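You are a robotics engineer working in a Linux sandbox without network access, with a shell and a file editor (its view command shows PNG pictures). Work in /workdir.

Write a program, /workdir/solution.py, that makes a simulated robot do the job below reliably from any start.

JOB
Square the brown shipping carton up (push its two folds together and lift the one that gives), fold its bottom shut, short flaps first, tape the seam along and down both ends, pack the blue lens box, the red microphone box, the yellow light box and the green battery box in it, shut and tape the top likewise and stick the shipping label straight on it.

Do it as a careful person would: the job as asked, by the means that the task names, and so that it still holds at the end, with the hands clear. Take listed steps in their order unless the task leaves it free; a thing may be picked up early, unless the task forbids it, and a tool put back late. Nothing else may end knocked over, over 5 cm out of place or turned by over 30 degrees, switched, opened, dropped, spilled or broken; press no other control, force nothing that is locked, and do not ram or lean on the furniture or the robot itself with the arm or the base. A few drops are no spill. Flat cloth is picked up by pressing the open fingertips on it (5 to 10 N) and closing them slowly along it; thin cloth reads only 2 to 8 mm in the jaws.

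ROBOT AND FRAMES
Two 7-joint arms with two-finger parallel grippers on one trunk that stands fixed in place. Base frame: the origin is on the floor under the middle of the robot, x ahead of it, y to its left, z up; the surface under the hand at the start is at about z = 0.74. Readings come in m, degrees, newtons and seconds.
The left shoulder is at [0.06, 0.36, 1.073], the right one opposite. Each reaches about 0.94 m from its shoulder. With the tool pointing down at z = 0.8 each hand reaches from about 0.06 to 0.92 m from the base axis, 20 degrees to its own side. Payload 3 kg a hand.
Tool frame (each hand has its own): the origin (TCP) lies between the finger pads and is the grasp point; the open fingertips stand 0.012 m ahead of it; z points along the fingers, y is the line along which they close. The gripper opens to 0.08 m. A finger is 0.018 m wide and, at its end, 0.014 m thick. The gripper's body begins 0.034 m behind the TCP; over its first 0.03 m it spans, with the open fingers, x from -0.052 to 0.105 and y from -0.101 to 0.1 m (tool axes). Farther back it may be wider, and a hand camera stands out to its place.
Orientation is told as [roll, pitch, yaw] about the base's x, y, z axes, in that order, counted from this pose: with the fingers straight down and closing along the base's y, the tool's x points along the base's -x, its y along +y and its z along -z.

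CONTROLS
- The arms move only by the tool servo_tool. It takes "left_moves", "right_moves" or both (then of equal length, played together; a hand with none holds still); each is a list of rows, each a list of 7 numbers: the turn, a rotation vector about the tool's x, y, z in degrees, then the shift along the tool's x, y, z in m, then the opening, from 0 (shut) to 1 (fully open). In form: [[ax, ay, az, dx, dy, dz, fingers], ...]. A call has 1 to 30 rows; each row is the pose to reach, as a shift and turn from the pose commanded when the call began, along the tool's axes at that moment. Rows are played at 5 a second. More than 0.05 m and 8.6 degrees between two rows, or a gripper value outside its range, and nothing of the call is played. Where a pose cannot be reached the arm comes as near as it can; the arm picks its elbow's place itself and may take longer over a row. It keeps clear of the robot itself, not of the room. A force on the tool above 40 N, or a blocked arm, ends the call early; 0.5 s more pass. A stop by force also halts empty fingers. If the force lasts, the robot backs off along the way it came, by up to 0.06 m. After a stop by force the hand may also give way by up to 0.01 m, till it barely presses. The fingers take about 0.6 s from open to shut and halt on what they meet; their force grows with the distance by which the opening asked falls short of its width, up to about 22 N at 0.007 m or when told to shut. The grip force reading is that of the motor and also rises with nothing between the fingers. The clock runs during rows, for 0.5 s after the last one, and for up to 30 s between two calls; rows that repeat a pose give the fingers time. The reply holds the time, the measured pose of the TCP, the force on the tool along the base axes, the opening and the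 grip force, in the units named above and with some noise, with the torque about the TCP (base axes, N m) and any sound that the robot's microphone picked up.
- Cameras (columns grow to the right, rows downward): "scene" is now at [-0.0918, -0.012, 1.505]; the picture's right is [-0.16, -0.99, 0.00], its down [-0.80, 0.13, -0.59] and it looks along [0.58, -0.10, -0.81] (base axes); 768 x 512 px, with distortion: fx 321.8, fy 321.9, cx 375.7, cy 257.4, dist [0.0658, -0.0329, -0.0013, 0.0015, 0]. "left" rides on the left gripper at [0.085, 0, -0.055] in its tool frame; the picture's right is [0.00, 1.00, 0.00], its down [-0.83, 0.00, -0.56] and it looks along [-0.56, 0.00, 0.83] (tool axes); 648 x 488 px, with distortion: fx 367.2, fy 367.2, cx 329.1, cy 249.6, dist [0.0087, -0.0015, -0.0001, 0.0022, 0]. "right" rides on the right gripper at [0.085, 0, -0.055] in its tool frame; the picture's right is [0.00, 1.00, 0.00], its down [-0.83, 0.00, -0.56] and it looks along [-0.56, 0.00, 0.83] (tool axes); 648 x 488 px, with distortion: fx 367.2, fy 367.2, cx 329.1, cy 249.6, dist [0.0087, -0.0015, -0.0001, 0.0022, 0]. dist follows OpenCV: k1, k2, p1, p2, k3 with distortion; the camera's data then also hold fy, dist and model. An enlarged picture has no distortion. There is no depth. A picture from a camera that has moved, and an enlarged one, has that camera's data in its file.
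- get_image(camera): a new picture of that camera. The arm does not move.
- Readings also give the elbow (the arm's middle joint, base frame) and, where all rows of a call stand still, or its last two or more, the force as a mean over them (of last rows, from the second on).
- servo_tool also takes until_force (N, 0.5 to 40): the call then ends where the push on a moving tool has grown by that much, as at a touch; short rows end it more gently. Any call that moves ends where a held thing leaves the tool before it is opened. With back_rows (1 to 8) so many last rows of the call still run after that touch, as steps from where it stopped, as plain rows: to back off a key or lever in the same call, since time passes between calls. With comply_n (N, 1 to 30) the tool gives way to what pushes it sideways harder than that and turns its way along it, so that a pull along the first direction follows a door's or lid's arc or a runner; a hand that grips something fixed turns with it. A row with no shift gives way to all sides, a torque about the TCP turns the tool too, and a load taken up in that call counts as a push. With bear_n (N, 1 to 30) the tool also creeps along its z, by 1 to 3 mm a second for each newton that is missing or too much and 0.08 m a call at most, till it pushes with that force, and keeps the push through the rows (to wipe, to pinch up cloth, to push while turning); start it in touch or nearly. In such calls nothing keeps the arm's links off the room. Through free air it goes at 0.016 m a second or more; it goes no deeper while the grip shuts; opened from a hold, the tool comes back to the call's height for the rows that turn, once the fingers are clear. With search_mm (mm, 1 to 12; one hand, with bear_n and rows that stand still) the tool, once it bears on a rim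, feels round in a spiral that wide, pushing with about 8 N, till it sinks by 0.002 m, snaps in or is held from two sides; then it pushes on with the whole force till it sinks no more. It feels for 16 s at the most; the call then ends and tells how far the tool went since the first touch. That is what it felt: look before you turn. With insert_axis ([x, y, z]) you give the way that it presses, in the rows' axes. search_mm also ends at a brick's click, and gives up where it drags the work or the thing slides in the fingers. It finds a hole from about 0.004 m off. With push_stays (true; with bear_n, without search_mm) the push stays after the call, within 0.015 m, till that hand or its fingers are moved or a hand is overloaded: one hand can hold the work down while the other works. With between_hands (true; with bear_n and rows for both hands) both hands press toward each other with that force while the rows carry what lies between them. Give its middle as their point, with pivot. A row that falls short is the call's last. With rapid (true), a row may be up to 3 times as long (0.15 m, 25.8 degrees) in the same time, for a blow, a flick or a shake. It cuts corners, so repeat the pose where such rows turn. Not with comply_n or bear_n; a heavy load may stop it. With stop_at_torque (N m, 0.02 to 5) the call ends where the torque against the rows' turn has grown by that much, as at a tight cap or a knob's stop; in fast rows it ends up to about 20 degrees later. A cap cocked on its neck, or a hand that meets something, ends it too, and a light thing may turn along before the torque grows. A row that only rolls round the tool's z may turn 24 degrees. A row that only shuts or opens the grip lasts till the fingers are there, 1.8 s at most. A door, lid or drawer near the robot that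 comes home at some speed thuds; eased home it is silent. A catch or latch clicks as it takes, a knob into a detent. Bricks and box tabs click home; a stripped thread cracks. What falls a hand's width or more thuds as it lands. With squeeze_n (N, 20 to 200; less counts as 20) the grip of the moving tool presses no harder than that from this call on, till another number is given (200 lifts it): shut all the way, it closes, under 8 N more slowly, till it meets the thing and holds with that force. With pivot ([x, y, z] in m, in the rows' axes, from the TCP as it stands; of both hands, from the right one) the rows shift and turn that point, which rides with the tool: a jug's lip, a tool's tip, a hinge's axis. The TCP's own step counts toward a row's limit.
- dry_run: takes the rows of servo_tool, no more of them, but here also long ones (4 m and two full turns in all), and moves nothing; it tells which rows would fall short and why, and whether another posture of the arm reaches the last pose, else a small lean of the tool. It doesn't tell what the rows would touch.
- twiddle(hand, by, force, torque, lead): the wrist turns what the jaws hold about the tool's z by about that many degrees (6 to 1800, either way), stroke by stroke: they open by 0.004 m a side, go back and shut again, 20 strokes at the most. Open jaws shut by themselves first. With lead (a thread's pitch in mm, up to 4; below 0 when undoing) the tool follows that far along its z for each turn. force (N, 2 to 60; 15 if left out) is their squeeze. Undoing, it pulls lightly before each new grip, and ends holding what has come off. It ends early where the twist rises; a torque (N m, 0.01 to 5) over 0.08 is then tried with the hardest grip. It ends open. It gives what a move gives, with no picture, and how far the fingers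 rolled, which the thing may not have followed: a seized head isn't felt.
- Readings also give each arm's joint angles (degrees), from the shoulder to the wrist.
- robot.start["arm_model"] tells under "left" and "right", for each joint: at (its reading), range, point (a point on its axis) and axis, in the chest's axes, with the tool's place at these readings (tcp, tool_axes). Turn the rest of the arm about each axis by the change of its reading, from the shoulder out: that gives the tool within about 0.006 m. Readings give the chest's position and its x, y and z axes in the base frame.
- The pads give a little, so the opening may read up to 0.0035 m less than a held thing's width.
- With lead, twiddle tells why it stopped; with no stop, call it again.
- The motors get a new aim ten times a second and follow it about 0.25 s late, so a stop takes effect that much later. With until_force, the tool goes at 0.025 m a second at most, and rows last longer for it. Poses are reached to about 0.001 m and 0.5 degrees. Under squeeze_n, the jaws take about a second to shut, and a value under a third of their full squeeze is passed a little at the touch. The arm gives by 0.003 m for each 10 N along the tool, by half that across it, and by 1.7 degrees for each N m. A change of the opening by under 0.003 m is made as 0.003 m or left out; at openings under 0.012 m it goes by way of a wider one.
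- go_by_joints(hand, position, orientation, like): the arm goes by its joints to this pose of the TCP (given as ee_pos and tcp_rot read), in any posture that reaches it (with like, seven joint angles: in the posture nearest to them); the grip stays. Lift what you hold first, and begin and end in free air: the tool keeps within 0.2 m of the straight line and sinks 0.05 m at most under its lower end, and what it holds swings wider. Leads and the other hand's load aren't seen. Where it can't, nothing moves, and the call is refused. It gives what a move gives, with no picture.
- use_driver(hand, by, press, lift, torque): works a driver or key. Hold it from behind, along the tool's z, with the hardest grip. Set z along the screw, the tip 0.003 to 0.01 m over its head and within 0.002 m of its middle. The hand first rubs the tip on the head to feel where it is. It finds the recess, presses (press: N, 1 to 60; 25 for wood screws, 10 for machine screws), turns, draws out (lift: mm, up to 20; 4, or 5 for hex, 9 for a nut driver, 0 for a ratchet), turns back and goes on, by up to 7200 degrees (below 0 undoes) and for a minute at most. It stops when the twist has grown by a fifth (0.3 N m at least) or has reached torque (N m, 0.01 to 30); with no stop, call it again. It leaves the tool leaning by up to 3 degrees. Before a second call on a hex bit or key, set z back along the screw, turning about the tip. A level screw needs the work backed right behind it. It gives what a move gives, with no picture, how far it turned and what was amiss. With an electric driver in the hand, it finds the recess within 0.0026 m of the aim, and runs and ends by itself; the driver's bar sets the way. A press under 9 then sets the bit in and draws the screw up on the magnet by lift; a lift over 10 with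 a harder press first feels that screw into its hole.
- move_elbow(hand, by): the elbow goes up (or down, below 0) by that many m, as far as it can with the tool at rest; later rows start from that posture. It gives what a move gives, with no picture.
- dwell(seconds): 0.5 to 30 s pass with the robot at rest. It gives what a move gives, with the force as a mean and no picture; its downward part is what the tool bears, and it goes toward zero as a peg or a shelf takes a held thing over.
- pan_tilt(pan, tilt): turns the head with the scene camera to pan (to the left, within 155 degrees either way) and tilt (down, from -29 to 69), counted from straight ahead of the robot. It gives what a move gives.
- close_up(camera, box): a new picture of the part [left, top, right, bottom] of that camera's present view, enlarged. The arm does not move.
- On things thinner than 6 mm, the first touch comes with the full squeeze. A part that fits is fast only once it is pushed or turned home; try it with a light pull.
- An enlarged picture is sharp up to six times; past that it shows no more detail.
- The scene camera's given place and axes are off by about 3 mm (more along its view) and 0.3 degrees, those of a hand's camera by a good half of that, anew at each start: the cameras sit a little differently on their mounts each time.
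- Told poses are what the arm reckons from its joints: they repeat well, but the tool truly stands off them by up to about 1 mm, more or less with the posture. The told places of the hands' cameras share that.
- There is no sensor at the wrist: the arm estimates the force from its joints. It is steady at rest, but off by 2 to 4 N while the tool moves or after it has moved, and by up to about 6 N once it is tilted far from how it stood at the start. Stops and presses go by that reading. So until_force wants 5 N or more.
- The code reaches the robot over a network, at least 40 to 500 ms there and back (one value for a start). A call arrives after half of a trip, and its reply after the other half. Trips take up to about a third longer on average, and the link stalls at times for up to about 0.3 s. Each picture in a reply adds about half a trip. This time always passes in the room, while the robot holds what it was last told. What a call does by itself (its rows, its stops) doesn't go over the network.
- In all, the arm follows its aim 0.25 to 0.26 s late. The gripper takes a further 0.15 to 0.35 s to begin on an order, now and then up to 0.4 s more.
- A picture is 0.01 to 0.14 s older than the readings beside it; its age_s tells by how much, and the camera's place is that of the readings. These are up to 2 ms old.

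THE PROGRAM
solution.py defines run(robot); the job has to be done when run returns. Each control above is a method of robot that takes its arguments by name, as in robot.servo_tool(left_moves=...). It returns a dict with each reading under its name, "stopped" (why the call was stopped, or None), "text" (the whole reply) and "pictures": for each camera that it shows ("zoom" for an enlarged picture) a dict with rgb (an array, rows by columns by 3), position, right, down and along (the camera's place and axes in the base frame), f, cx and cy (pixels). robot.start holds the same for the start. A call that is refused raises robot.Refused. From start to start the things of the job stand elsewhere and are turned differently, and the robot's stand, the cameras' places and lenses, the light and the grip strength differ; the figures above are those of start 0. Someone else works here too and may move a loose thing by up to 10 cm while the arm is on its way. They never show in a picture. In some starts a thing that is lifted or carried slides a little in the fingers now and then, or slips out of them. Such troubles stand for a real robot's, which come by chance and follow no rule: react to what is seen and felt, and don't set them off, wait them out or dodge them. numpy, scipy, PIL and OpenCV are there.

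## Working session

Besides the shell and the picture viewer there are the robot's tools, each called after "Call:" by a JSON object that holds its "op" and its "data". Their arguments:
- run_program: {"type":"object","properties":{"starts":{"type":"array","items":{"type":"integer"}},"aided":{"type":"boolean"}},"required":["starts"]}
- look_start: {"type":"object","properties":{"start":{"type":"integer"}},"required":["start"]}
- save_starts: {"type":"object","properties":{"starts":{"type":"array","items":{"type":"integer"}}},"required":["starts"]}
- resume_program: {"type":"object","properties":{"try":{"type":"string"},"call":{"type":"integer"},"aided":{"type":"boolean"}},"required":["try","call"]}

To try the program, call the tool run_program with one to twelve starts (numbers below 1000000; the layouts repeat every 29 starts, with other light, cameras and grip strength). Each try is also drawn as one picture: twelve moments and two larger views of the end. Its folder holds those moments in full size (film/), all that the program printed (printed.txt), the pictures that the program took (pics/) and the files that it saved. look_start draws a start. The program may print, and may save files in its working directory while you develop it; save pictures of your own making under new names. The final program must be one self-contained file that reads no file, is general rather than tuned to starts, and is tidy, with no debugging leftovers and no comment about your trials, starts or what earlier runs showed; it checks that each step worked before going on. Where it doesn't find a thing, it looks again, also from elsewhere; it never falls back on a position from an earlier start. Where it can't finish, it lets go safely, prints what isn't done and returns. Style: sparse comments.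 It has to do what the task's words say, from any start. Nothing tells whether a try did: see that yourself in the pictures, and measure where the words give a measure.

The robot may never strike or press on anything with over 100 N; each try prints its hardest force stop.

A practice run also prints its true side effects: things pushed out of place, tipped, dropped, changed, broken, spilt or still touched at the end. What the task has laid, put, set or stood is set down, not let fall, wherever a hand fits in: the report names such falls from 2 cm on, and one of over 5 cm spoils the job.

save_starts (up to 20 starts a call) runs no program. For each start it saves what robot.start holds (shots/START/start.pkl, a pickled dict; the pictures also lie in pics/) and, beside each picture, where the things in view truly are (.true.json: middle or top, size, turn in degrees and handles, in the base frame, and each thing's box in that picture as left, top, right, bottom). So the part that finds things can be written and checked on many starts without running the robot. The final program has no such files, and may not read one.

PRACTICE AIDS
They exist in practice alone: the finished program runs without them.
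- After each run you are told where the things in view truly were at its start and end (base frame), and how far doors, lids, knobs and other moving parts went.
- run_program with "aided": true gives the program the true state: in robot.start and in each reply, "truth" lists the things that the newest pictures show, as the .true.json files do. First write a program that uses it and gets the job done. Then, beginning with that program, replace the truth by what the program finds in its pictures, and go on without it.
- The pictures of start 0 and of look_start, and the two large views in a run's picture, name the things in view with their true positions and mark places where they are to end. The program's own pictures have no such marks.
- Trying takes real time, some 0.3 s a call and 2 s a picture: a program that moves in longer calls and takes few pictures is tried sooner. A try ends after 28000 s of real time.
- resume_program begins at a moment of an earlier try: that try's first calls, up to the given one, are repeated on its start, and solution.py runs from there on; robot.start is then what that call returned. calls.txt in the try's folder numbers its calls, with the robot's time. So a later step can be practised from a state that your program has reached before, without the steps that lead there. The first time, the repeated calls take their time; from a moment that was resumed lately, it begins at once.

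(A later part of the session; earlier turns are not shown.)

```bash
cd /workdir && ls && cat b.sh lg.sh va.sh && wc -l src/* dev/* && cat src/a_rig.py
```

```text
__pycache__
b.sh
back.json
dev
fitns.py
ik1.py
ik2.py
ik3.py
ik_sw.py
ik_tape.py
ik_tape2.py
ik_tape3.py
lab_ik.py
lay.py
leaf.py
lg.sh
m1.py
mk.sh
pics
runs
sheet.py
shots
solution.py
src
start0
swiv.py
t1.py
tools.py
v
va.sh
virt.py
#!/bin/bash
# b.sh [extra files]: development build
cd /workdir; cat src/a_rig.py src/b_view.py $(ls src/c_*.py 2>/dev/null) src/d_job.py src/x_dbg.py "$@" > solution.py && python3 -m py_compile solution.py
#!/bin/bash
# lg.sh run from to
awk -v a=${2:-0} -v b=${3:-9999} '/^#/{n=substr($1,2)+0} n>=a&&n<=b' runs/$1/log.txt | grep -v "${Q:-^   q}" | grep -v ' 0s \|> taken\|times; it has\|^carton\|^flat' | sed 's/ w80//g; s/ [bflr]bf=90//g; s/ lw=8[89]//' | cut -c1-${4:-200}
python3 virt.py all > v/t.txt; sed 's/  */ /g' v/t.txt | awk '{k=$3; e=$NF; n[k]++; if(e>.001){m[k]++; l[k]=l[k]" "$1}; if(!(k in w)||e>w[k]){w[k]=e; s[k]=$0}} END{for(k in n) print n[k], m[k]+0, s[k], "|", l[k]}' | sort -k5,5 | cut -c1-210
  285 src/a_rig.py
   31 src/b_view.py
  404 src/d_job.py
   98 src/x_dbg.py
   48 dev/box.py
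    8 dev/cart.py
  177 dev/core.py
   25 dev/dbg.py
    0 dev/dbg2.txt
   11 dev/dry.py
    8 dev/e1.py
   10 dev/e10.py
   21 dev/e11.py
   30 dev/e12.py
   37 dev/e13.py
   30 dev/e14.py
   36 dev/e15.py
   13 dev/e16.py
   23 dev/e17.py
   19 dev/e18.py
    5 dev/e19.py
   39 dev/e2.py
   36 dev/e2_square.py
   45 dev/e3.py
   17 dev/e4.py
   33 dev/e5.py
   16 dev/e6.py
   20 dev/e7.py
   22 dev/e8.py
   16 dev/e9.py
    8 dev/gun.py
   44 dev/kin.py
    5 dev/tb.py
    1 dev/truth.py
 1621 total
"""Set up, tape, pack, tape and label a shipping carton with two arms."""
import math
from contextlib import suppress
from dataclasses import dataclass, replace

import cv2
import numpy as np
from scipy.optimize import least_squares
from scipy.spatial.transform import Rotation

UP = np.array([0.0, 0.0, 1.0])
DOWN_POSE = np.diag([-1.0, 1.0, -1.0])
TIP = 0.012

TABLE = 0.74
LENGTH, WIDTH, WALL, FLAP, CARD = 0.22, 0.16, 0.101, 0.08, 0.004
HIGH_RIM = TABLE + FLAP + WALL + 0.001  # upside down, standing on its top flaps
LOW_RIM = TABLE + WALL + CARD / 2
GUN_HEIGHT, GUN_HANDLE = 0.779, 0.022
GUN_ROLLER = (0.176, -0.0318)  # ahead of and beside the grasp point
LABEL_SIZE, LABEL_HEIGHT = (0.114, 0.076), 0.825
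TRAY_FLOOR = 0.744


class Failed(Exception):
    pass


def vec(*a):
    return np.array(a, float)


def unit(v):
    return np.asarray(v, float) / np.linalg.norm(v)


def sin(deg):
    return math.sin(math.radians(deg))


def cos(deg):
    return math.cos(math.radians(deg))


def heading(deg):
    return vec(cos(deg), sin(deg), 0.0)


def wrapped(deg, period=360.0):
    return (deg + period / 2) % period - period / 2


def level(p, z):
    return vec(p[0], p[1], z)


def turn(axis, deg):
    return Rotation.from_rotvec(unit(axis) * math.radians(deg)).as_matrix()


def rotvec(R):
    return np.degrees(Rotation.from_matrix(R).as_rotvec())


def axes(z, y):
    return np.column_stack([np.cross(y, z), y, z])


def leaning(out, tilt, camera=None):
    """A downward hand whose wrist leans toward out; its camera is on that side unless told."""
    camera = out if camera is None else camera
    return turn(np.cross(UP, out), tilt) @ axes(-UP, np.cross(camera, UP))


def raised(poses, dz):
    return {a: (p[0] + dz * UP,) + tuple(p[1:]) for a, p in poses.items()}


@dataclass
class Spot:
    """Where a thing is and which way it is turned."""
    at: np.ndarray
    yaw: float

    @property
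    def ahead(self):
        return heading(self.yaw)

    @property
    def left(self):
        return heading(self.yaw + 90)

    def apart(self, other):
        return float(np.linalg.norm((self.at - other.at)[:2]))

    def toward(self, other, part):
        return replace(self, at=self.at + (other.at - self.at) * part, yaw=self.yaw + (other.yaw - self.yaw) * part)


@dataclass
class Box(Spot):
    """The standing carton: the middle of its upper rim, its seam heading away from the robot.

    flaps: how far the left, right, far and near flap are folded inward.
    """
    flaps: tuple = (0.0, 0.0, 0.0, 0.0)
    shear: float = 0.0


@dataclass
class Item:
    """One of the goods, and the pose of the hand that sets it down in the carton."""
    name: str
    colour: str
    size: tuple
    by_ends: bool
    place: tuple
    lean: float
    tip: float = 0.0

    @property
    def grip(self):
        return self.size[0 if self.by_ends else 1]


# The hand fits only along the carton's middle, so the first box is tipped toward one end
# and the last two are laid on the second.
ITEMS = (Item("blue lens box", "blue", (0.058, 0.058, 0.044), False, (-0.040, 0.012, 0.061), 25, 35),
         Item("red microphone box", "red", (0.100, 0.044, 0.032), False, (0.004, 0.006, 0.042), 22),
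         Item("yellow light box", "yellow", (0.085, 0.052, 0.030), False, (0.002, -0.028, 0.072), 0),
         Item("green battery box", "green", (0.066, 0.044, 0.028), True, (0.000, 0.041, 0.070), 28))


class Arm:
    """An arm's readings (at, rot, force, width) and its commanded pose (p, R, g)."""

    def __init__(self, name, side, start):
        self.name, self.side = name, side
        self.model = {key: np.array(value, float) for key, value in start["arm_model"][name].items()}
        self.chest, self.chest_axes = np.array(start["chest position"]), np.array(start["chest axes"]).T

    def read(self, reply):
        self.at = np.array(reply[self.name + "_ee_pos"], float)
        self.rot = Rotation.from_euler("xyz", reply[self.name + "_tcp_rot"], degrees=True).as_matrix() @ DOWN_POSE
        self.force = np.array(reply[self.name + "_wrist_force"], float)
        self.width = float(reply[self.name + "_gripper_width"])
        self.joints = np.array(reply[self.name + "_joint angles"], float)

    def sync(self):
        self.p, self.R = self.at.copy(), self.rot.copy()

    def forward(self, joints):
        """The tool's place and axes at these joint angles, and its Jacobian."""
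        R, t, points, spins = self.chest_axes, self.chest, [], []
        for point, axis, change in zip(self.model["point"], self.model["axis"], joints - self.model["at"]):
            points.append(R @ point + t)
            spins.append(R @ unit(axis))
            R = R @ turn(axis, change)
            t = points[-1] - R @ point
        at = R @ self.model["tcp"] + t
        return at, R @ self.model["tool_axes"].T, np.hstack([np.cross(spins, at - np.array(points)), spins]).T

    def posture(self, twist):
        """Joint angles for the commanded pose with the upper arm twisted so far and the wrist bent, or None."""
        now, free = self.joints, [0, 1, 3, 4, 5, 6]
        for roll in (now[4], 90, -90):
            q = vec(wrapped(now[0] + now[2] - twist), now[1] * cos(now[2] - twist), twist, now[3], roll, max(30, now[5]), now[6] + now[4] - roll)
            for _ in range(50):
                q = np.clip(q, *(self.model["range"] + (2, -2)).T)
                at, rot, J = self.forward(q)
                error, J = np.concatenate([self.p - at, np.radians(rotvec(self.R @ rot.T))]), J[:, free]
                if np.linalg.norm(error) < 5e-4 and q[5] > 0:
                    return q
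                step = J.T @ np.linalg.solve(J @ J.T + 1e-5 * np.eye(6), error)
                q[free] += np.degrees(step) * 0.3 / max(0.3, np.abs(step).max())
        return None


class Rig:
    """Both arms, moved through waypoints in the base frame."""

    def __init__(self, robot):
        self.robot = robot
        self.left, self.right = self.arms = Arm("left", 1, robot.start), Arm("right", -1, robot.start)
        self.heard = []
        self.take(robot.start)
        for arm in self.arms:
            arm.sync()
            arm.g = min(1.0, arm.width / 0.08)

    def take(self, reply):
        if "left_ee_pos" in reply:
            for arm in self.arms:
                arm.read(reply)
        return reply

    def move(self, paths, speed=0.2, spin=40.0, hold=0, slack=0.006, may_stop=False, **options):
        """Play waypoints (place, axes, opening; None keeps) for one or both arms."""
        now = {arm: (arm.p, arm.R, arm.g) for arm in paths}
        rows = []
        for i in range(max(map(len, paths.values()))):
            goal, steps = {}, 1
            for arm, path in paths.items():
                point = (tuple(path[i] if i < len(path) else ()) + (None,) * 3)[:3]
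                p, R, _ = goal[arm] = tuple(old if new is None else new for new, old in zip(point, now[arm]))
                seconds = max(np.linalg.norm(p - now[arm][0]) / speed, np.linalg.norm(rotvec(R @ now[arm][1].T)) / spin)
                steps = max(steps, math.ceil(5 * seconds - 1e-6))
            rows += [{arm: self.between(now[arm], goal[arm], k / steps) for arm in paths} for k in range(1, steps + 1)]
            now = goal
        rows += [now] * hold
        size = math.ceil(len(rows) / math.ceil(len(rows) / 30))
        for first in range(0, len(rows), size):
            why = self.play(rows[first:first + size], slack, options)
            if why and not may_stop:
                raise Failed(why)
            if why:
                return why
        return None

    @staticmethod
    def between(a, b, part):
        spin = Rotation.from_matrix(b[1] @ a[1].T).as_rotvec()
        return a[0] + (b[0] - a[0]) * part, Rotation.from_rotvec(spin * part).as_matrix() @ a[1], b[2]

    def play(self, rows, slack, options):
        moves = {}
        for arm in rows[0]:
            moves[arm.name + "_moves"] = [[round(float(v), 5) for v in (*rotvec(arm.R.T @ R), *(arm.R.T @ (p - arm.p)), g)]
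                                          for p, R, g in (row[arm] for row in rows)]
        reply = self.take(self.robot.servo_tool(**moves, **options))
        self.heard += [line for line in reply["text"].split("\n") if line.startswith("heard")]
        why = reply["stopped"]
        for arm, pose in rows[-1].items():
            arm.p, arm.R, arm.g = pose
            if reply["stopped"] or arm.name + " hand out of reach" in reply["text"]:
                arm.sync()
                if np.linalg.norm(arm.p - pose[0]) > slack:
                    why = why or "the %s hand could not reach its goal" % arm.name
        return why

    def both(self, *poses, **options):
        return self.move({arm: [pose[arm] for pose in poses] for arm in poses[0]}, **options)

    def go(self, arm, *path, **options):
        return self.move({arm: list(path)}, **options)

    def grip(self, arm, opening):
        self.go(arm, (None, None, min(1.0, opening / 0.08)), hold=4)

    def ready(self, *poses, twist=0.0, **options):
        """Go through free air, then bring each elbow up (twist 0) or outward for the work that follows."""
        self.both(*poses, hold=1, slack=0.05, **options)
        for arm, pose in poses[-1].items():
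            short = np.linalg.norm(pose[0] - arm.at) > 0.003
            if short or abs(arm.joints[2] - twist) > 15 or arm.joints[5] < 0:
                arm.p, arm.R = pose[:2]
                like = arm.posture(twist)
                angles = Rotation.from_matrix(arm.R @ DOWN_POSE).as_euler("xyz", degrees=True)
                with suppress(self.robot.Refused):
                    if like is not None:
                        self.take(self.robot.go_by_joints(hand=arm.name, position=arm.p.tolist(), orientation=angles.tolist(), like=like.tolist()))
                if np.linalg.norm(arm.p - arm.at) > 0.003:
                    arm.sync()

    def bear(self, poses, force):
        """Bring fingertips down on something, and on until they press with about that force."""
        free = {arm: arm.force[2] for arm in poses}
        self.both(raised(poses, 0.01), speed=0.06)
        self.both(poses, speed=0.015, hold=1)
        for _ in range(3):
            missing = {arm: force - arm.force[2] + free[arm] for arm in poses}
            if max(map(abs, missing.values())) < 3:
                break
            self.both({arm: (arm.p - np.clip(0.0004 * lack, -0.003, 0.003) * UP,) for arm, lack in missing.items()}, speed=0.015, hold=1)

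    def hears(self, sound):
        return any(sound in line for line in self.heard)

    def picture(self, camera, frame=None):
        if frame is None:
            return View(self.take(self.robot.get_image(camera=camera))["pictures"][camera])
        frame = [int(round(v)) for v in frame]
        return View(self.take(self.robot.close_up(camera=camera, box=frame))["pictures"]["zoom"])
```

```bash
cd /workdir && cat src/d_job.py
```

```text
def diagonal(angle):
    """The distance between the two folds of the carton when it is opened by this angle."""
    return math.sqrt(LENGTH ** 2 + WIDTH ** 2 + 2 * LENGTH * WIDTH * cos(angle)) + CARD * sin(angle / 2)


def on_flap(box, out, long, angle, reach, lean, inside=False):
    """Open fingertips side by side on a flap that is folded inward by angle, reach from its crease."""
    crease = box.at + out * ((WIDTH if long else LENGTH) + CARD) / 2 - (0 if long else CARD) * UP
    along, face = UP * cos(angle) - out * sin(angle), out * cos(angle) + UP * sin(angle)
    R = leaning(out, lean)
    return crease + reach * along + (-TIP if inside else TIP) * face - 0.005 * R[:, 2], R, 1.0


def pressing(point, R, opening=1.0):
    return point - TIP * R[:, 2], R, opening


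def gun_pose(box, back, height, handle):
    """The hand that holds the gun's roller back from the carton's middle, above its top, the handle raised so far."""
    travel = -box.ahead
    along, across = travel * cos(handle) + UP * sin(handle), UP * cos(handle) - travel * sin(handle)
    roller = box.at + back * travel + (height + 0.003) * UP
    return roller + along * GUN_ROLLER[0] - across * GUN_ROLLER[1], axes(np.cross(along, across), across)


class Job:
    def __init__(self, robot):
        self.rig = Rig(robot)
        self.eyes = Eyes(self.rig)
        self.arms = self.left, self.right = self.rig.arms

    def above(self, spot, z, lean=20, span=0.19):
        """Both hands over a spot, their cameras looking in from either side."""
        return {a: (level(spot.at, z) + a.side * span * spot.left, leaning(a.side * spot.left, lean), 1.0) for a in self.arms}

    def look(self, box):
        self.rig.ready(self.above(box, box.at[2] + 0.19))
        self.box = self.eyes.carton(box)
        return self.box

    def park(self, arm):
        self.rig.go(arm, (arm.p + 0.13 * arm.side * self.box.left + 0.03 * UP,))

    def survey(self):
        self.rig.both({a: (level(a.p, max(a.p[2], 1.1)),) for a in self.arms}, self.above(Spot(vec(0.45, 0, 0), 0), 1.15, 10, 0.4), hold=1)
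        self.label, self.gun, self.flat, self.goods = self.eyes.survey()
        self.bench = Spot(level(self.label.at, TABLE) + 0.41 * self.label.left, self.label.yaw)
        self.backstop = self.eyes.backstop(self.bench)

    def on_bench(self, x, z):
        return level(self.bench.at + self.bench.ahead * (x - self.bench.at[0]) / self.bench.ahead[0], z)

    def work_place(self, rim):
        """Where the right arm can draw the gun along the seam, clear of what stands behind."""
        at = self.on_bench(min(0.54, self.backstop - (0.21 if rim == HIGH_RIM else 0.24), self.bench.at[0]), rim)
        at[1] = np.clip(max(0.03, 0.07 - 0.55 * (at[0] - 0.38)), at[1] - 0.04, at[1] + 0.07)
        return Spot(at, 0.0)

    # Squaring up

    def slide_flat(self, flat, goal):
        def press(spot, heights):
            return {a: (level(spot.at, z) + a.side * 0.115 * spot.left, leaning(a.side * spot.left, 8), 1.0) for a, z in zip(self.arms, heights)}

        heights = TABLE + 0.0215, TABLE + 0.0255
        self.rig.both(raised(press(flat, heights), 0.03))
        self.rig.bear(press(flat, heights), 9)
        heights = [a.p[2] for a in self.arms]
        self.rig.both(*[press(flat.toward(goal, k / 3), heights) for k in (1, 2, 3)], speed=0.08, spin=15, hold=1)
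        self.rig.both(raised(press(goal, heights), 0.03), speed=0.1)

    def by_folds(self, spot, angle, push, heights, tilts, roll=0):
        """The fingertips in the carton's two folds."""
        span = math.sqrt(diagonal(angle) ** 2 - (heights[0] - heights[1]) ** 2)
        folds = [level(spot.at, TABLE + h) + a.side * span / 2 * spot.left for a, h in zip(self.arms, heights)]
        poses = {}
        for arm, fold, other, tilt in zip(self.arms, folds, folds[::-1], tilts):
            R = turn(spot.left, roll) @ leaning(arm.side * spot.left, tilt)
            poses[arm] = (fold + push * unit(other - fold) - R @ vec(-0.009, 0, TIP), R, 0.6)
        return poses

    def squeeze(self, spot):
        return (self.left.force - self.right.force) @ spot.left / 2

    def square_up(self):
        rig = self.rig
        back = np.clip(self.bench.at[0] - 0.38, 0.125, 0.15)
        goal = Spot(self.bench.at - back * self.bench.ahead + 0.005 * self.bench.left, self.bench.yaw)
        for _ in range(4):
            rig.ready(self.above(replace(self.flat, at=self.flat.at + 0.03 * self.flat.ahead), 0.98, 10))
            flat = self.flat = self.eyes.flat(self.flat)
            if abs((flat.at - goal.at) @ goal.left) < 0.008 and flat.apart(goal) < 0.02 and abs(flat.yaw - goal.yaw) < 4:
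                break
            self.slide_flat(flat, goal)
            self.flat = goal
        low, upright = (0.0015, 0.007), (0, -8)
        beside = self.by_folds(flat, 0, -0.008, low, upright)
        rig.both(raised(beside, 0.03), slack=0.03)
        rig.both(beside, speed=0.06, hold=1)
        free, push = self.squeeze(flat), 0.009
        for _ in range(3):
            rig.both(self.by_folds(flat, 0, push, low, upright), speed=0.012, hold=1)
            missing = 26 - (self.squeeze(flat) - free)
            if abs(missing) < 2.5:
                break
            push += np.clip(0.0004 * missing, -0.003, 0.003)
        rig.both(self.by_folds(flat, 0, push, (0.0215, low[1]), upright), speed=0.01)
        rig.both(self.by_folds(flat, 10, 0.010, (0.04, low[1]), upright), self.by_folds(flat, 15, 0.007, (0.06, low[1]), upright), speed=0.03)
        rig.both(self.by_folds(flat, 20, 0.005, (0.09, 0.03), (0, 0)), self.by_folds(flat, 30, 0.003, (0.13, 0.12), (10, 10)), speed=0.08, spin=20, hold=1)
        self.stand_up(flat)

    def stand_up(self, flat):
        """Turn the opened carton bottom up in the air, fold it past square so that it springs back square, set it down."""
        def held(spot, angle, height=0.2, tilt=85, roll=90, push=0.003):
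            return self.by_folds(spot, angle, push, (height, height), (tilt, tilt), roll)

        rig = self.rig
        x = min(0.56, self.bench.at[0] - 0.03, self.backstop - 0.18)
        middle = Spot(self.on_bench(min(x, self.bench.at[0] - 0.07), TABLE), flat.yaw)
        place = Spot(self.on_bench(x, TABLE), -27.0)
        rig.both(held(flat.toward(middle, 0.5), 40, 0.17, 20, 0), held(middle, 45, tilt=45, roll=0), speed=0.08, spin=20)
        rig.both(*[held(middle, 45, tilt=tilt, roll=0) for tilt in (65, 85)], speed=0.05, spin=20)
        rig.both(*[held(middle, 50, roll=roll) for roll in (30, 60, 90)], speed=0.05, spin=30)
        rig.both(*[held(middle.toward(place, max(0, angle - 80) / 56), angle, 0.2 - 0.04 * (angle - 50) / 86, push=0.002)
                   for angle in range(66, 137, 14)], speed=0.05, spin=20, hold=2)
        rig.both(held(place, 128, 0.15), held(place, 118, 0.133), speed=0.04, hold=1)
        rig.both(*[held(place, angle, 0.133, push=0.002) for angle in (100, 85, 68)], speed=0.05, hold=1)
        rig.both(held(place, 60, 0.2), held(place, 55, 0.24))
        self.look(Box(level(place.at, HIGH_RIM), place.yaw + 54))

    # Folding

    def fold_bottom(self):
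        rig, box = self.rig, self.box
        ends = {self.left: box.ahead, self.right: -box.ahead}

        def short(angle, reach, lean):
            poses = {}
            for arm, out in ends.items():
                R = leaning(out, lean * (1.3 if arm is self.left else 0.5), arm.side * box.left)
                along, face = UP * cos(angle) - out * sin(angle), out * cos(angle) + UP * sin(angle)
                finger = R @ vec(0, -0.047 * np.sign(R[:, 1] @ out), 0.005)
                poses[arm] = (box.at + out * LENGTH / 2 + reach * along + TIP * face - finger, R, 1.0)
            return poses

        def creased(gap):
            return {a: (box.at + out * (LENGTH / 2 + 0.04 - gap) - 0.022 * UP, leaning(out, 0, a.side * box.left), 1.0)
                    for a, out in ends.items()}

        rig.both(raised(short(-15, 0.06, 0), 0.1), short(-15, 0.06, 0))
        way = [short(*a) for a in ((10, 0.06, 0), (30, 0.06, 10), (45, 0.058, 20), (60, 0.052, 28), (75, 0.045, 28), (90, 0.04, 28),
                                   (105, 0.039, 28), (120, 0.038, 28), (140, 0.035, 20), (155, 0.032, 8))]
        rig.both(*way, creased(0.012), speed=0.05, spin=25)
        rig.both(creased(0.001), speed=0.02, hold=2)
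        rig.both(*way[:3:-1], speed=0.08)
        rig.both(raised(way[4], 0.1), raised(short(0, 0.06, 0), 0.1))
        box = self.look(replace(box, flaps=(0, 0, 95, 95), shear=0))
        rig.both(raised(self.long_flaps(box, -20, 0.06, 15), 0.05), self.long_flaps(box, -20, 0.06, 15))
        rig.both(*[self.long_flaps(box, angle, 0.055, 20 + angle / 5) for angle in (0, 15, 30, 45, 60, 75, 88)], speed=0.05, hold=2)
        self.leave_flaps(box)

    def long_flaps(self, box, angle, reach, lean, inside=False):
        return {a: on_flap(box, a.side * box.left, True, angle, reach, lean, inside) for a in self.arms}

    def leave_flaps(self, box):
        self.rig.both(self.long_flaps(box, 60, 0.06, 35), self.long_flaps(box, 25, 0.07, 30), speed=0.12)
        self.look(replace(box, flaps=(45, 45, 88, 88)))

    def spread_flaps(self):
        rig, box = self.rig, self.box
        inside = [self.long_flaps(box, angle, 0.06, 20, True) for angle in (8, -10, -30, -50, -70, -85)]
        rig.both(raised(inside[0], 0.08))
        rig.both(inside[0], speed=0.1)
        rig.both(*inside[1:], speed=0.06, hold=1)
        rig.both(inside[3], self.long_flaps(box, -20, 0.075, 20, True), raised(self.long_flaps(box, -20, 0.075, 20, True), 0.05), speed=0.15)
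        self.look(replace(box, flaps=(-42, -42, 0, 0)))

    def fold_top(self):
        rig, box, left, right = self.rig, self.box, self.left, self.right

        def short(angle, reach):
            return {left: on_flap(box, -box.ahead, False, angle, reach, max(0, angle / 14)),
                    right: on_flap(box, box.ahead, False, angle, reach, 20 + angle / 10)}

        def long(arm, angle, reach=0.058, lean=45):
            return on_flap(box, arm.side * box.left, True, angle, reach, lean)

        def fold_long(arm):
            p, R, g = long(arm, -55, 0.062, 50)
            rig.go(arm, (p + 0.03 * arm.side * box.left + 0.09 * UP, R, g), (p + 0.03 * arm.side * box.left + 0.02 * UP,), (p,), speed=0.15)
            rig.go(arm, *[long(arm, angle) for angle in (-35, -15, 0, 20, 40, 55)], speed=0.06, hold=1)

        halfway = self.above(Spot(box.at, box.yaw + 45), box.at[2] + 0.19, 5, 0.16)
        rig.ready(halfway, twist=15)
        rig.ready({right: raised(short(-10, 0.06), 0.08)[right]}, twist=30)
        rig.ready({left: raised(short(-10, 0.06), 0.08)[left]})
        rig.both(short(-10, 0.06), speed=0.1)
        way = [short(*a) for a in ((10, 0.055), (30, 0.055), (50, 0.055), (70, 0.052), (90, 0.045), (103, 0.04), (112, 0.036))]
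        rig.both(*way, speed=0.06, hold=1)
        rig.both(way[4], way[3], short(45, 0.06), raised(short(30, 0.06), 0.08), speed=0.15)
        hold = pressing(box.at + 0.04 * box.left - 0.006 * UP, leaning(box.left, 8))
        rig.both(halfway, {left: (hold[0] + 0.1 * UP, hold[1]), right: self.above(box, box.at[2] + 0.16, 30)[right]})
        rig.go(left, hold, speed=0.05, hold=2)
        fold_long(right)
        rig.go(left, (hold[0] + 0.09 * UP + 0.02 * box.left,), speed=0.12)
        fold_long(left)
        rig.both(*[self.long_flaps(box, angle, 0.055, 40) for angle in (72, 89)], speed=0.06, hold=2)
        self.leave_flaps(box)

    # Carrying

    def clasp(self, spot, z, push, tilt, roll=0):
        """The open fingertips of both hands on the long walls."""
        poses = {}
        for arm in self.arms:
            out, Q = arm.side * spot.left, turn(spot.left, roll)
            R, flat = Q @ leaning(out, tilt), Q @ leaning(out, 90)
            edge = vec(0.009 if tilt > 90 else -0.009, 0, 0)
            wall = level(spot.at, z) + out * (WIDTH / 2 + CARD - push)
            poses[arm] = (wall + flat @ edge - R @ (edge + vec(0, 0, TIP)), R, 1.0)
        return poses

    def take_by_walls(self, box):
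        z = box.at[2] - 0.054
        self.rig.ready(raised(self.clasp(box, z, -0.04, 50), 0.13))
        self.rig.both(self.clasp(box, z, -0.03, 50), self.clasp(box, z, -0.01, 50), speed=0.12)
        self.rig.both(self.clasp(box, z, 0.005, 50), speed=0.02, hold=2)
        return z

    def carry_to(self, place):
        rig, box = self.rig, self.box
        z = self.take_by_walls(box)
        rig.both(*[self.clasp(box.toward(place, k / 4), z + 0.015, 0.005, 50) for k in range(5)], speed=0.07, spin=15)
        rig.both(self.clasp(place, z, 0.005, 50), speed=0.03, hold=1)
        rig.both(self.clasp(place, z, -0.01, 50), speed=0.04)
        rig.both(self.clasp(place, z + 0.02, -0.04, 50), self.clasp(place, z + 0.16, -0.06, 45))
        self.look(replace(box, at=place.at, yaw=place.yaw))

    def turn_over(self):
        rig, box, place = self.rig, self.box, self.work_place(LOW_RIM)
        z = TABLE + HIGH_RIM + 0.003 - self.take_by_walls(box)
        rig.both(self.clasp(box, 0.94, 0.005, 50), speed=0.08)
        rig.both(*[self.clasp(box, 0.94, 0.005, tilt) for tilt in (60, 70, 80, 90)], spin=25)
        rig.both(*[self.clasp(box, 0.94, 0.005, 90, roll) for roll in range(30, 181, 30)], spin=30)
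        rig.both(self.clasp(box, 0.94, 0.005, 100, 180), self.clasp(place, 0.94, 0.005, 115, 180), speed=0.08, spin=25)
        rig.both(self.clasp(place, z + 0.02, 0.005, 115, 180), speed=0.08)
        rig.both(self.clasp(place, z - 0.001, 0.005, 115, 180), speed=0.03, hold=2)
        rig.both(self.clasp(place, z, -0.01, 115, 180), self.clasp(place, z + 0.05, -0.04, 115, 180), speed=0.08)
        rig.both(self.clasp(place, 1.02, -0.1, 115, 180), {a: (None, leaning(a.side * place.left, 40, -place.ahead)) for a in self.arms})
        self.look(Box(place.at, place.yaw))

    # Taping

    def gun_grasp(self, lift=0.0):
        return self.gun.at + lift * UP, leaning(-self.gun.ahead, 0)

    def take_gun(self):
        rig, arm = self.rig, self.right
        rig.go(arm, (level(self.gun.at, arm.p[2]), self.gun_grasp()[1], 0.6), self.gun_grasp(0.15), hold=1)
        self.gun = self.eyes.gun(self.gun)
        rig.go(arm, self.gun_grasp(0.05))
        rig.go(arm, self.gun_grasp(), speed=0.08, hold=1)
        rig.grip(arm, 0.0)
        rig.go(arm, self.gun_grasp(0.03), speed=0.05)
        rig.go(arm, self.gun_grasp(0.3), speed=0.15)

    def return_gun(self):
        rig, arm = self.rig, self.right
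        rig.go(arm, self.gun_grasp(0.33), self.gun_grasp(0.03), speed=0.15, spin=30)
        rig.go(arm, self.gun_grasp(), speed=0.04, hold=1)
        rig.grip(arm, 0.048)
        rig.go(arm, self.gun_grasp(0.25))

    def tape(self):
        rig, left, right = self.rig, self.left, self.right
        self.take_gun()
        box = self.box
        top, end = box.at + 0.002 * UP, LENGTH / 2

        def roll(*points, **options):
            rig.go(right, *[gun_pose(box, *point) for point in points], hold=1, **options)

        across = pressing(top - 0.06 * box.ahead, leaning(-box.ahead, 20), 0.85)
        beside = pressing(top + 0.062 * box.left, leaning(box.left, 35))
        p, R = gun_pose(box, -end - 0.027, 0.1, 107)
        rig.move({right: [(p - 0.12 * box.left, R), (p,)], left: [(across[0] + 0.16 * UP + 0.1 * box.left + 0.04 * box.ahead,) + across[1:], ()]}, speed=0.15, spin=30)
        rig.go(left, (across[0] + 0.13 * UP,), (across[0] + 0.07 * UP,))
        rig.bear({left: across}, 16)
        rig.heard.clear()
        roll((-end - 0.027, -0.047, 107), speed=0.08)
        roll((-end - 0.010, -0.047, 107), speed=0.02)
        roll((-end - 0.010, -0.005, 107), *[(-end - 0.011 * cos(a), 0.009 * sin(a) - 0.002, 107 - a / 11) for a in (20, 45, 70, 90)], speed=0.03)
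        roll((-0.04, 0.007, 90), speed=0.04, spin=15)
        rig.go(left, (across[0] + 0.065 * UP,), (beside[0] + 0.075 * UP + 0.06 * box.left - 0.05 * box.ahead,),
               (beside[0] + 0.04 * UP + 0.02 * box.left,) + beside[1:])
        rig.bear({left: beside}, 16)
        roll((0.05, 0.007, 68), (end - 0.005, 0.007, 48), speed=0.05, spin=15)
        roll(*[(end + 0.012 * sin(a), 0.012 * cos(a) - 0.004, 47 - a / 7.5) for a in (0, 25, 50, 75, 90)], (end + 0.010, -0.052, 35), speed=0.03)
        for handle in (50, 56):
            roll((end - 0.003 + 0.0255 * sin(handle) - 0.0113 * cos(handle), -0.052, handle), speed=0.03, spin=15)
            if rig.hears("snap"):
                break
        roll((end + 0.03, -0.05, handle), (end + 0.025, 0.06, 65), speed=0.08)
        rig.go(left, (left.p + 0.05 * UP,), self.above(box, box.at[2] + 0.19)[left])
        rig.go(right, gun_pose(box, 0, 0.09, 90))
        self.return_gun()
        self.look(replace(box, flaps=(90, 90, 90, 90)))

    def tape_bottom(self):
        self.carry_to(self.work_place(HIGH_RIM))
        self.tape()

    # Packing

    def pack(self):
        self.spread_flaps()
        self.park(self.right)
        for item in ITEMS:
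            self.put_in(item, self.take_item(item))
        self.look(self.box)

    def take_item(self, item):
        rig, arm = self.rig, self.left

        def grasp(spot, lift):
            camera = spot.left if item.by_ends else spot.ahead if far else -spot.ahead
            return spot.at + (item.size[2] / 2 + lift) * UP, leaning(-camera, item.lean, camera), min(1.0, (item.grip + 0.02) / 0.08)

        spot = self.goods[item.name]
        far = spot.at[0] > 0.69
        rig.ready({arm: grasp(spot, 0.2)}, {arm: grasp(spot, 0.12)}, twist=30)
        spot = self.goods[item.name] = self.eyes.item(item, spot)
        rig.go(arm, grasp(spot, 0.04))
        rig.go(arm, grasp(spot, 0.0), speed=0.08, hold=1)
        rig.grip(arm, 0.0)
        rig.go(arm, grasp(spot, 0.2)[:1], speed=0.15, slack=0.03)
        return arm.width

    def put_in(self, item, width):
        rig, arm, box = self.rig, self.left, self.box
        ahead, left, height = item.place
        upright = leaning(-box.left, item.lean, box.left)
        over = box.at + left * box.left
        goal = level(over + ahead * box.ahead, TABLE + height)
        if not item.tip:
            over = over + ahead * box.ahead
        rig.ready({arm: (over + 0.14 * UP, upright)}, twist=35)
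        rig.go(arm, (over + 0.01 * UP,), speed=0.08)
        rig.go(arm, (goal, turn(box.left, item.tip) @ upright), speed=0.04, spin=15, hold=2)
        rig.grip(arm, width + 0.012)
        rig.go(arm, (goal + 0.02 * UP,), (over + 0.02 * UP, upright), (over + 0.14 * UP,), speed=0.08, spin=25)

    # Labelling

    def stick_label(self):
        rig, arm, box = self.rig, self.right, self.box

        def pinching(spot):
            R = leaning(-spot.ahead, 42, -spot.left)
            return turn(R[:, 1] * np.sign(R[2, 1]), -45) @ R

        self.park(self.left)
        rig.go(arm, (box.at + 0.19 * UP - 0.06 * box.left, pinching(box), 0.625), (self.label.at - 0.03 * self.label.ahead + 0.14 * UP,), hold=1)
        label = self.label = self.eyes.label(self.label)
        edge = label.at - LABEL_SIZE[0] / 2 * label.ahead
        rig.go(arm, (edge - 0.02 * label.ahead + 0.06 * UP, pinching(label)), (edge - 0.02 * label.ahead + 0.015 * UP,))
        rig.go(arm, (edge + 0.014 * label.ahead + 0.015 * UP,), speed=0.06, hold=1)
        rig.go(arm, (edge + 0.017 * label.ahead + 0.024 * UP, None, 0.0), speed=0.015, hold=4)
        rig.go(arm, (edge + 0.03 * label.ahead + 0.06 * UP,), (edge + 0.04 * label.ahead + 0.16 * UP,), speed=0.05, hold=2)
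        middle = box.at + 0.002 * UP - 0.04 * box.left
        far = middle + LABEL_SIZE[0] / 2 * box.ahead

        def lay(back, height):
            return far - back * box.ahead + height * UP, pinching(box)

        rig.go(arm, lay(0.069, 0.15), lay(0.069, 0.12), speed=0.12, hold=4)
        rig.go(arm, lay(0.069, 0.088), lay(0.085, 0.058), lay(0.092, 0.04), speed=0.03, hold=2)
        rig.grip(arm, 0.012)
        rig.go(arm, lay(0.125, 0.03), lay(0.15, 0.05), speed=0.025)
        R = leaning(-box.left, 0)
        rig.go(arm, lay(0.15, 0.1), (middle + 0.1 * UP, R, 1.0))
        for opening in (1.0, 0.52, 0.0):
            rig.go(arm, pressing(middle + 0.015 * UP, R, opening), speed=0.1, hold=2)
            rig.go(arm, pressing(middle - 0.003 * UP, R, opening), (None,), pressing(middle + 0.015 * UP, R, opening), speed=0.03)
        rig.go(arm, (middle + 0.12 * UP,))
        self.look(box)

    def steps(self):
        return (("finding the things", self.survey), ("squaring the carton up", self.square_up),
                ("folding the bottom shut", self.fold_bottom), ("taping the bottom", self.tape_bottom),
                ("turning the carton over", self.turn_over), ("packing the goods", self.pack),
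                ("folding the top shut", self.fold_top), ("taping the top", self.tape),
                ("sticking the label on", self.stick_label))


def run(robot):
    steps = Job(robot).steps()
    for i, (_, step) in enumerate(steps):
        try:
            step()
        except Failed as why:
            print("Stopped: %s. Not done: %s." % (why, ", ".join(name for name, _ in steps[i:])))
            return
    print("The carton is packed, taped and labelled.")
```

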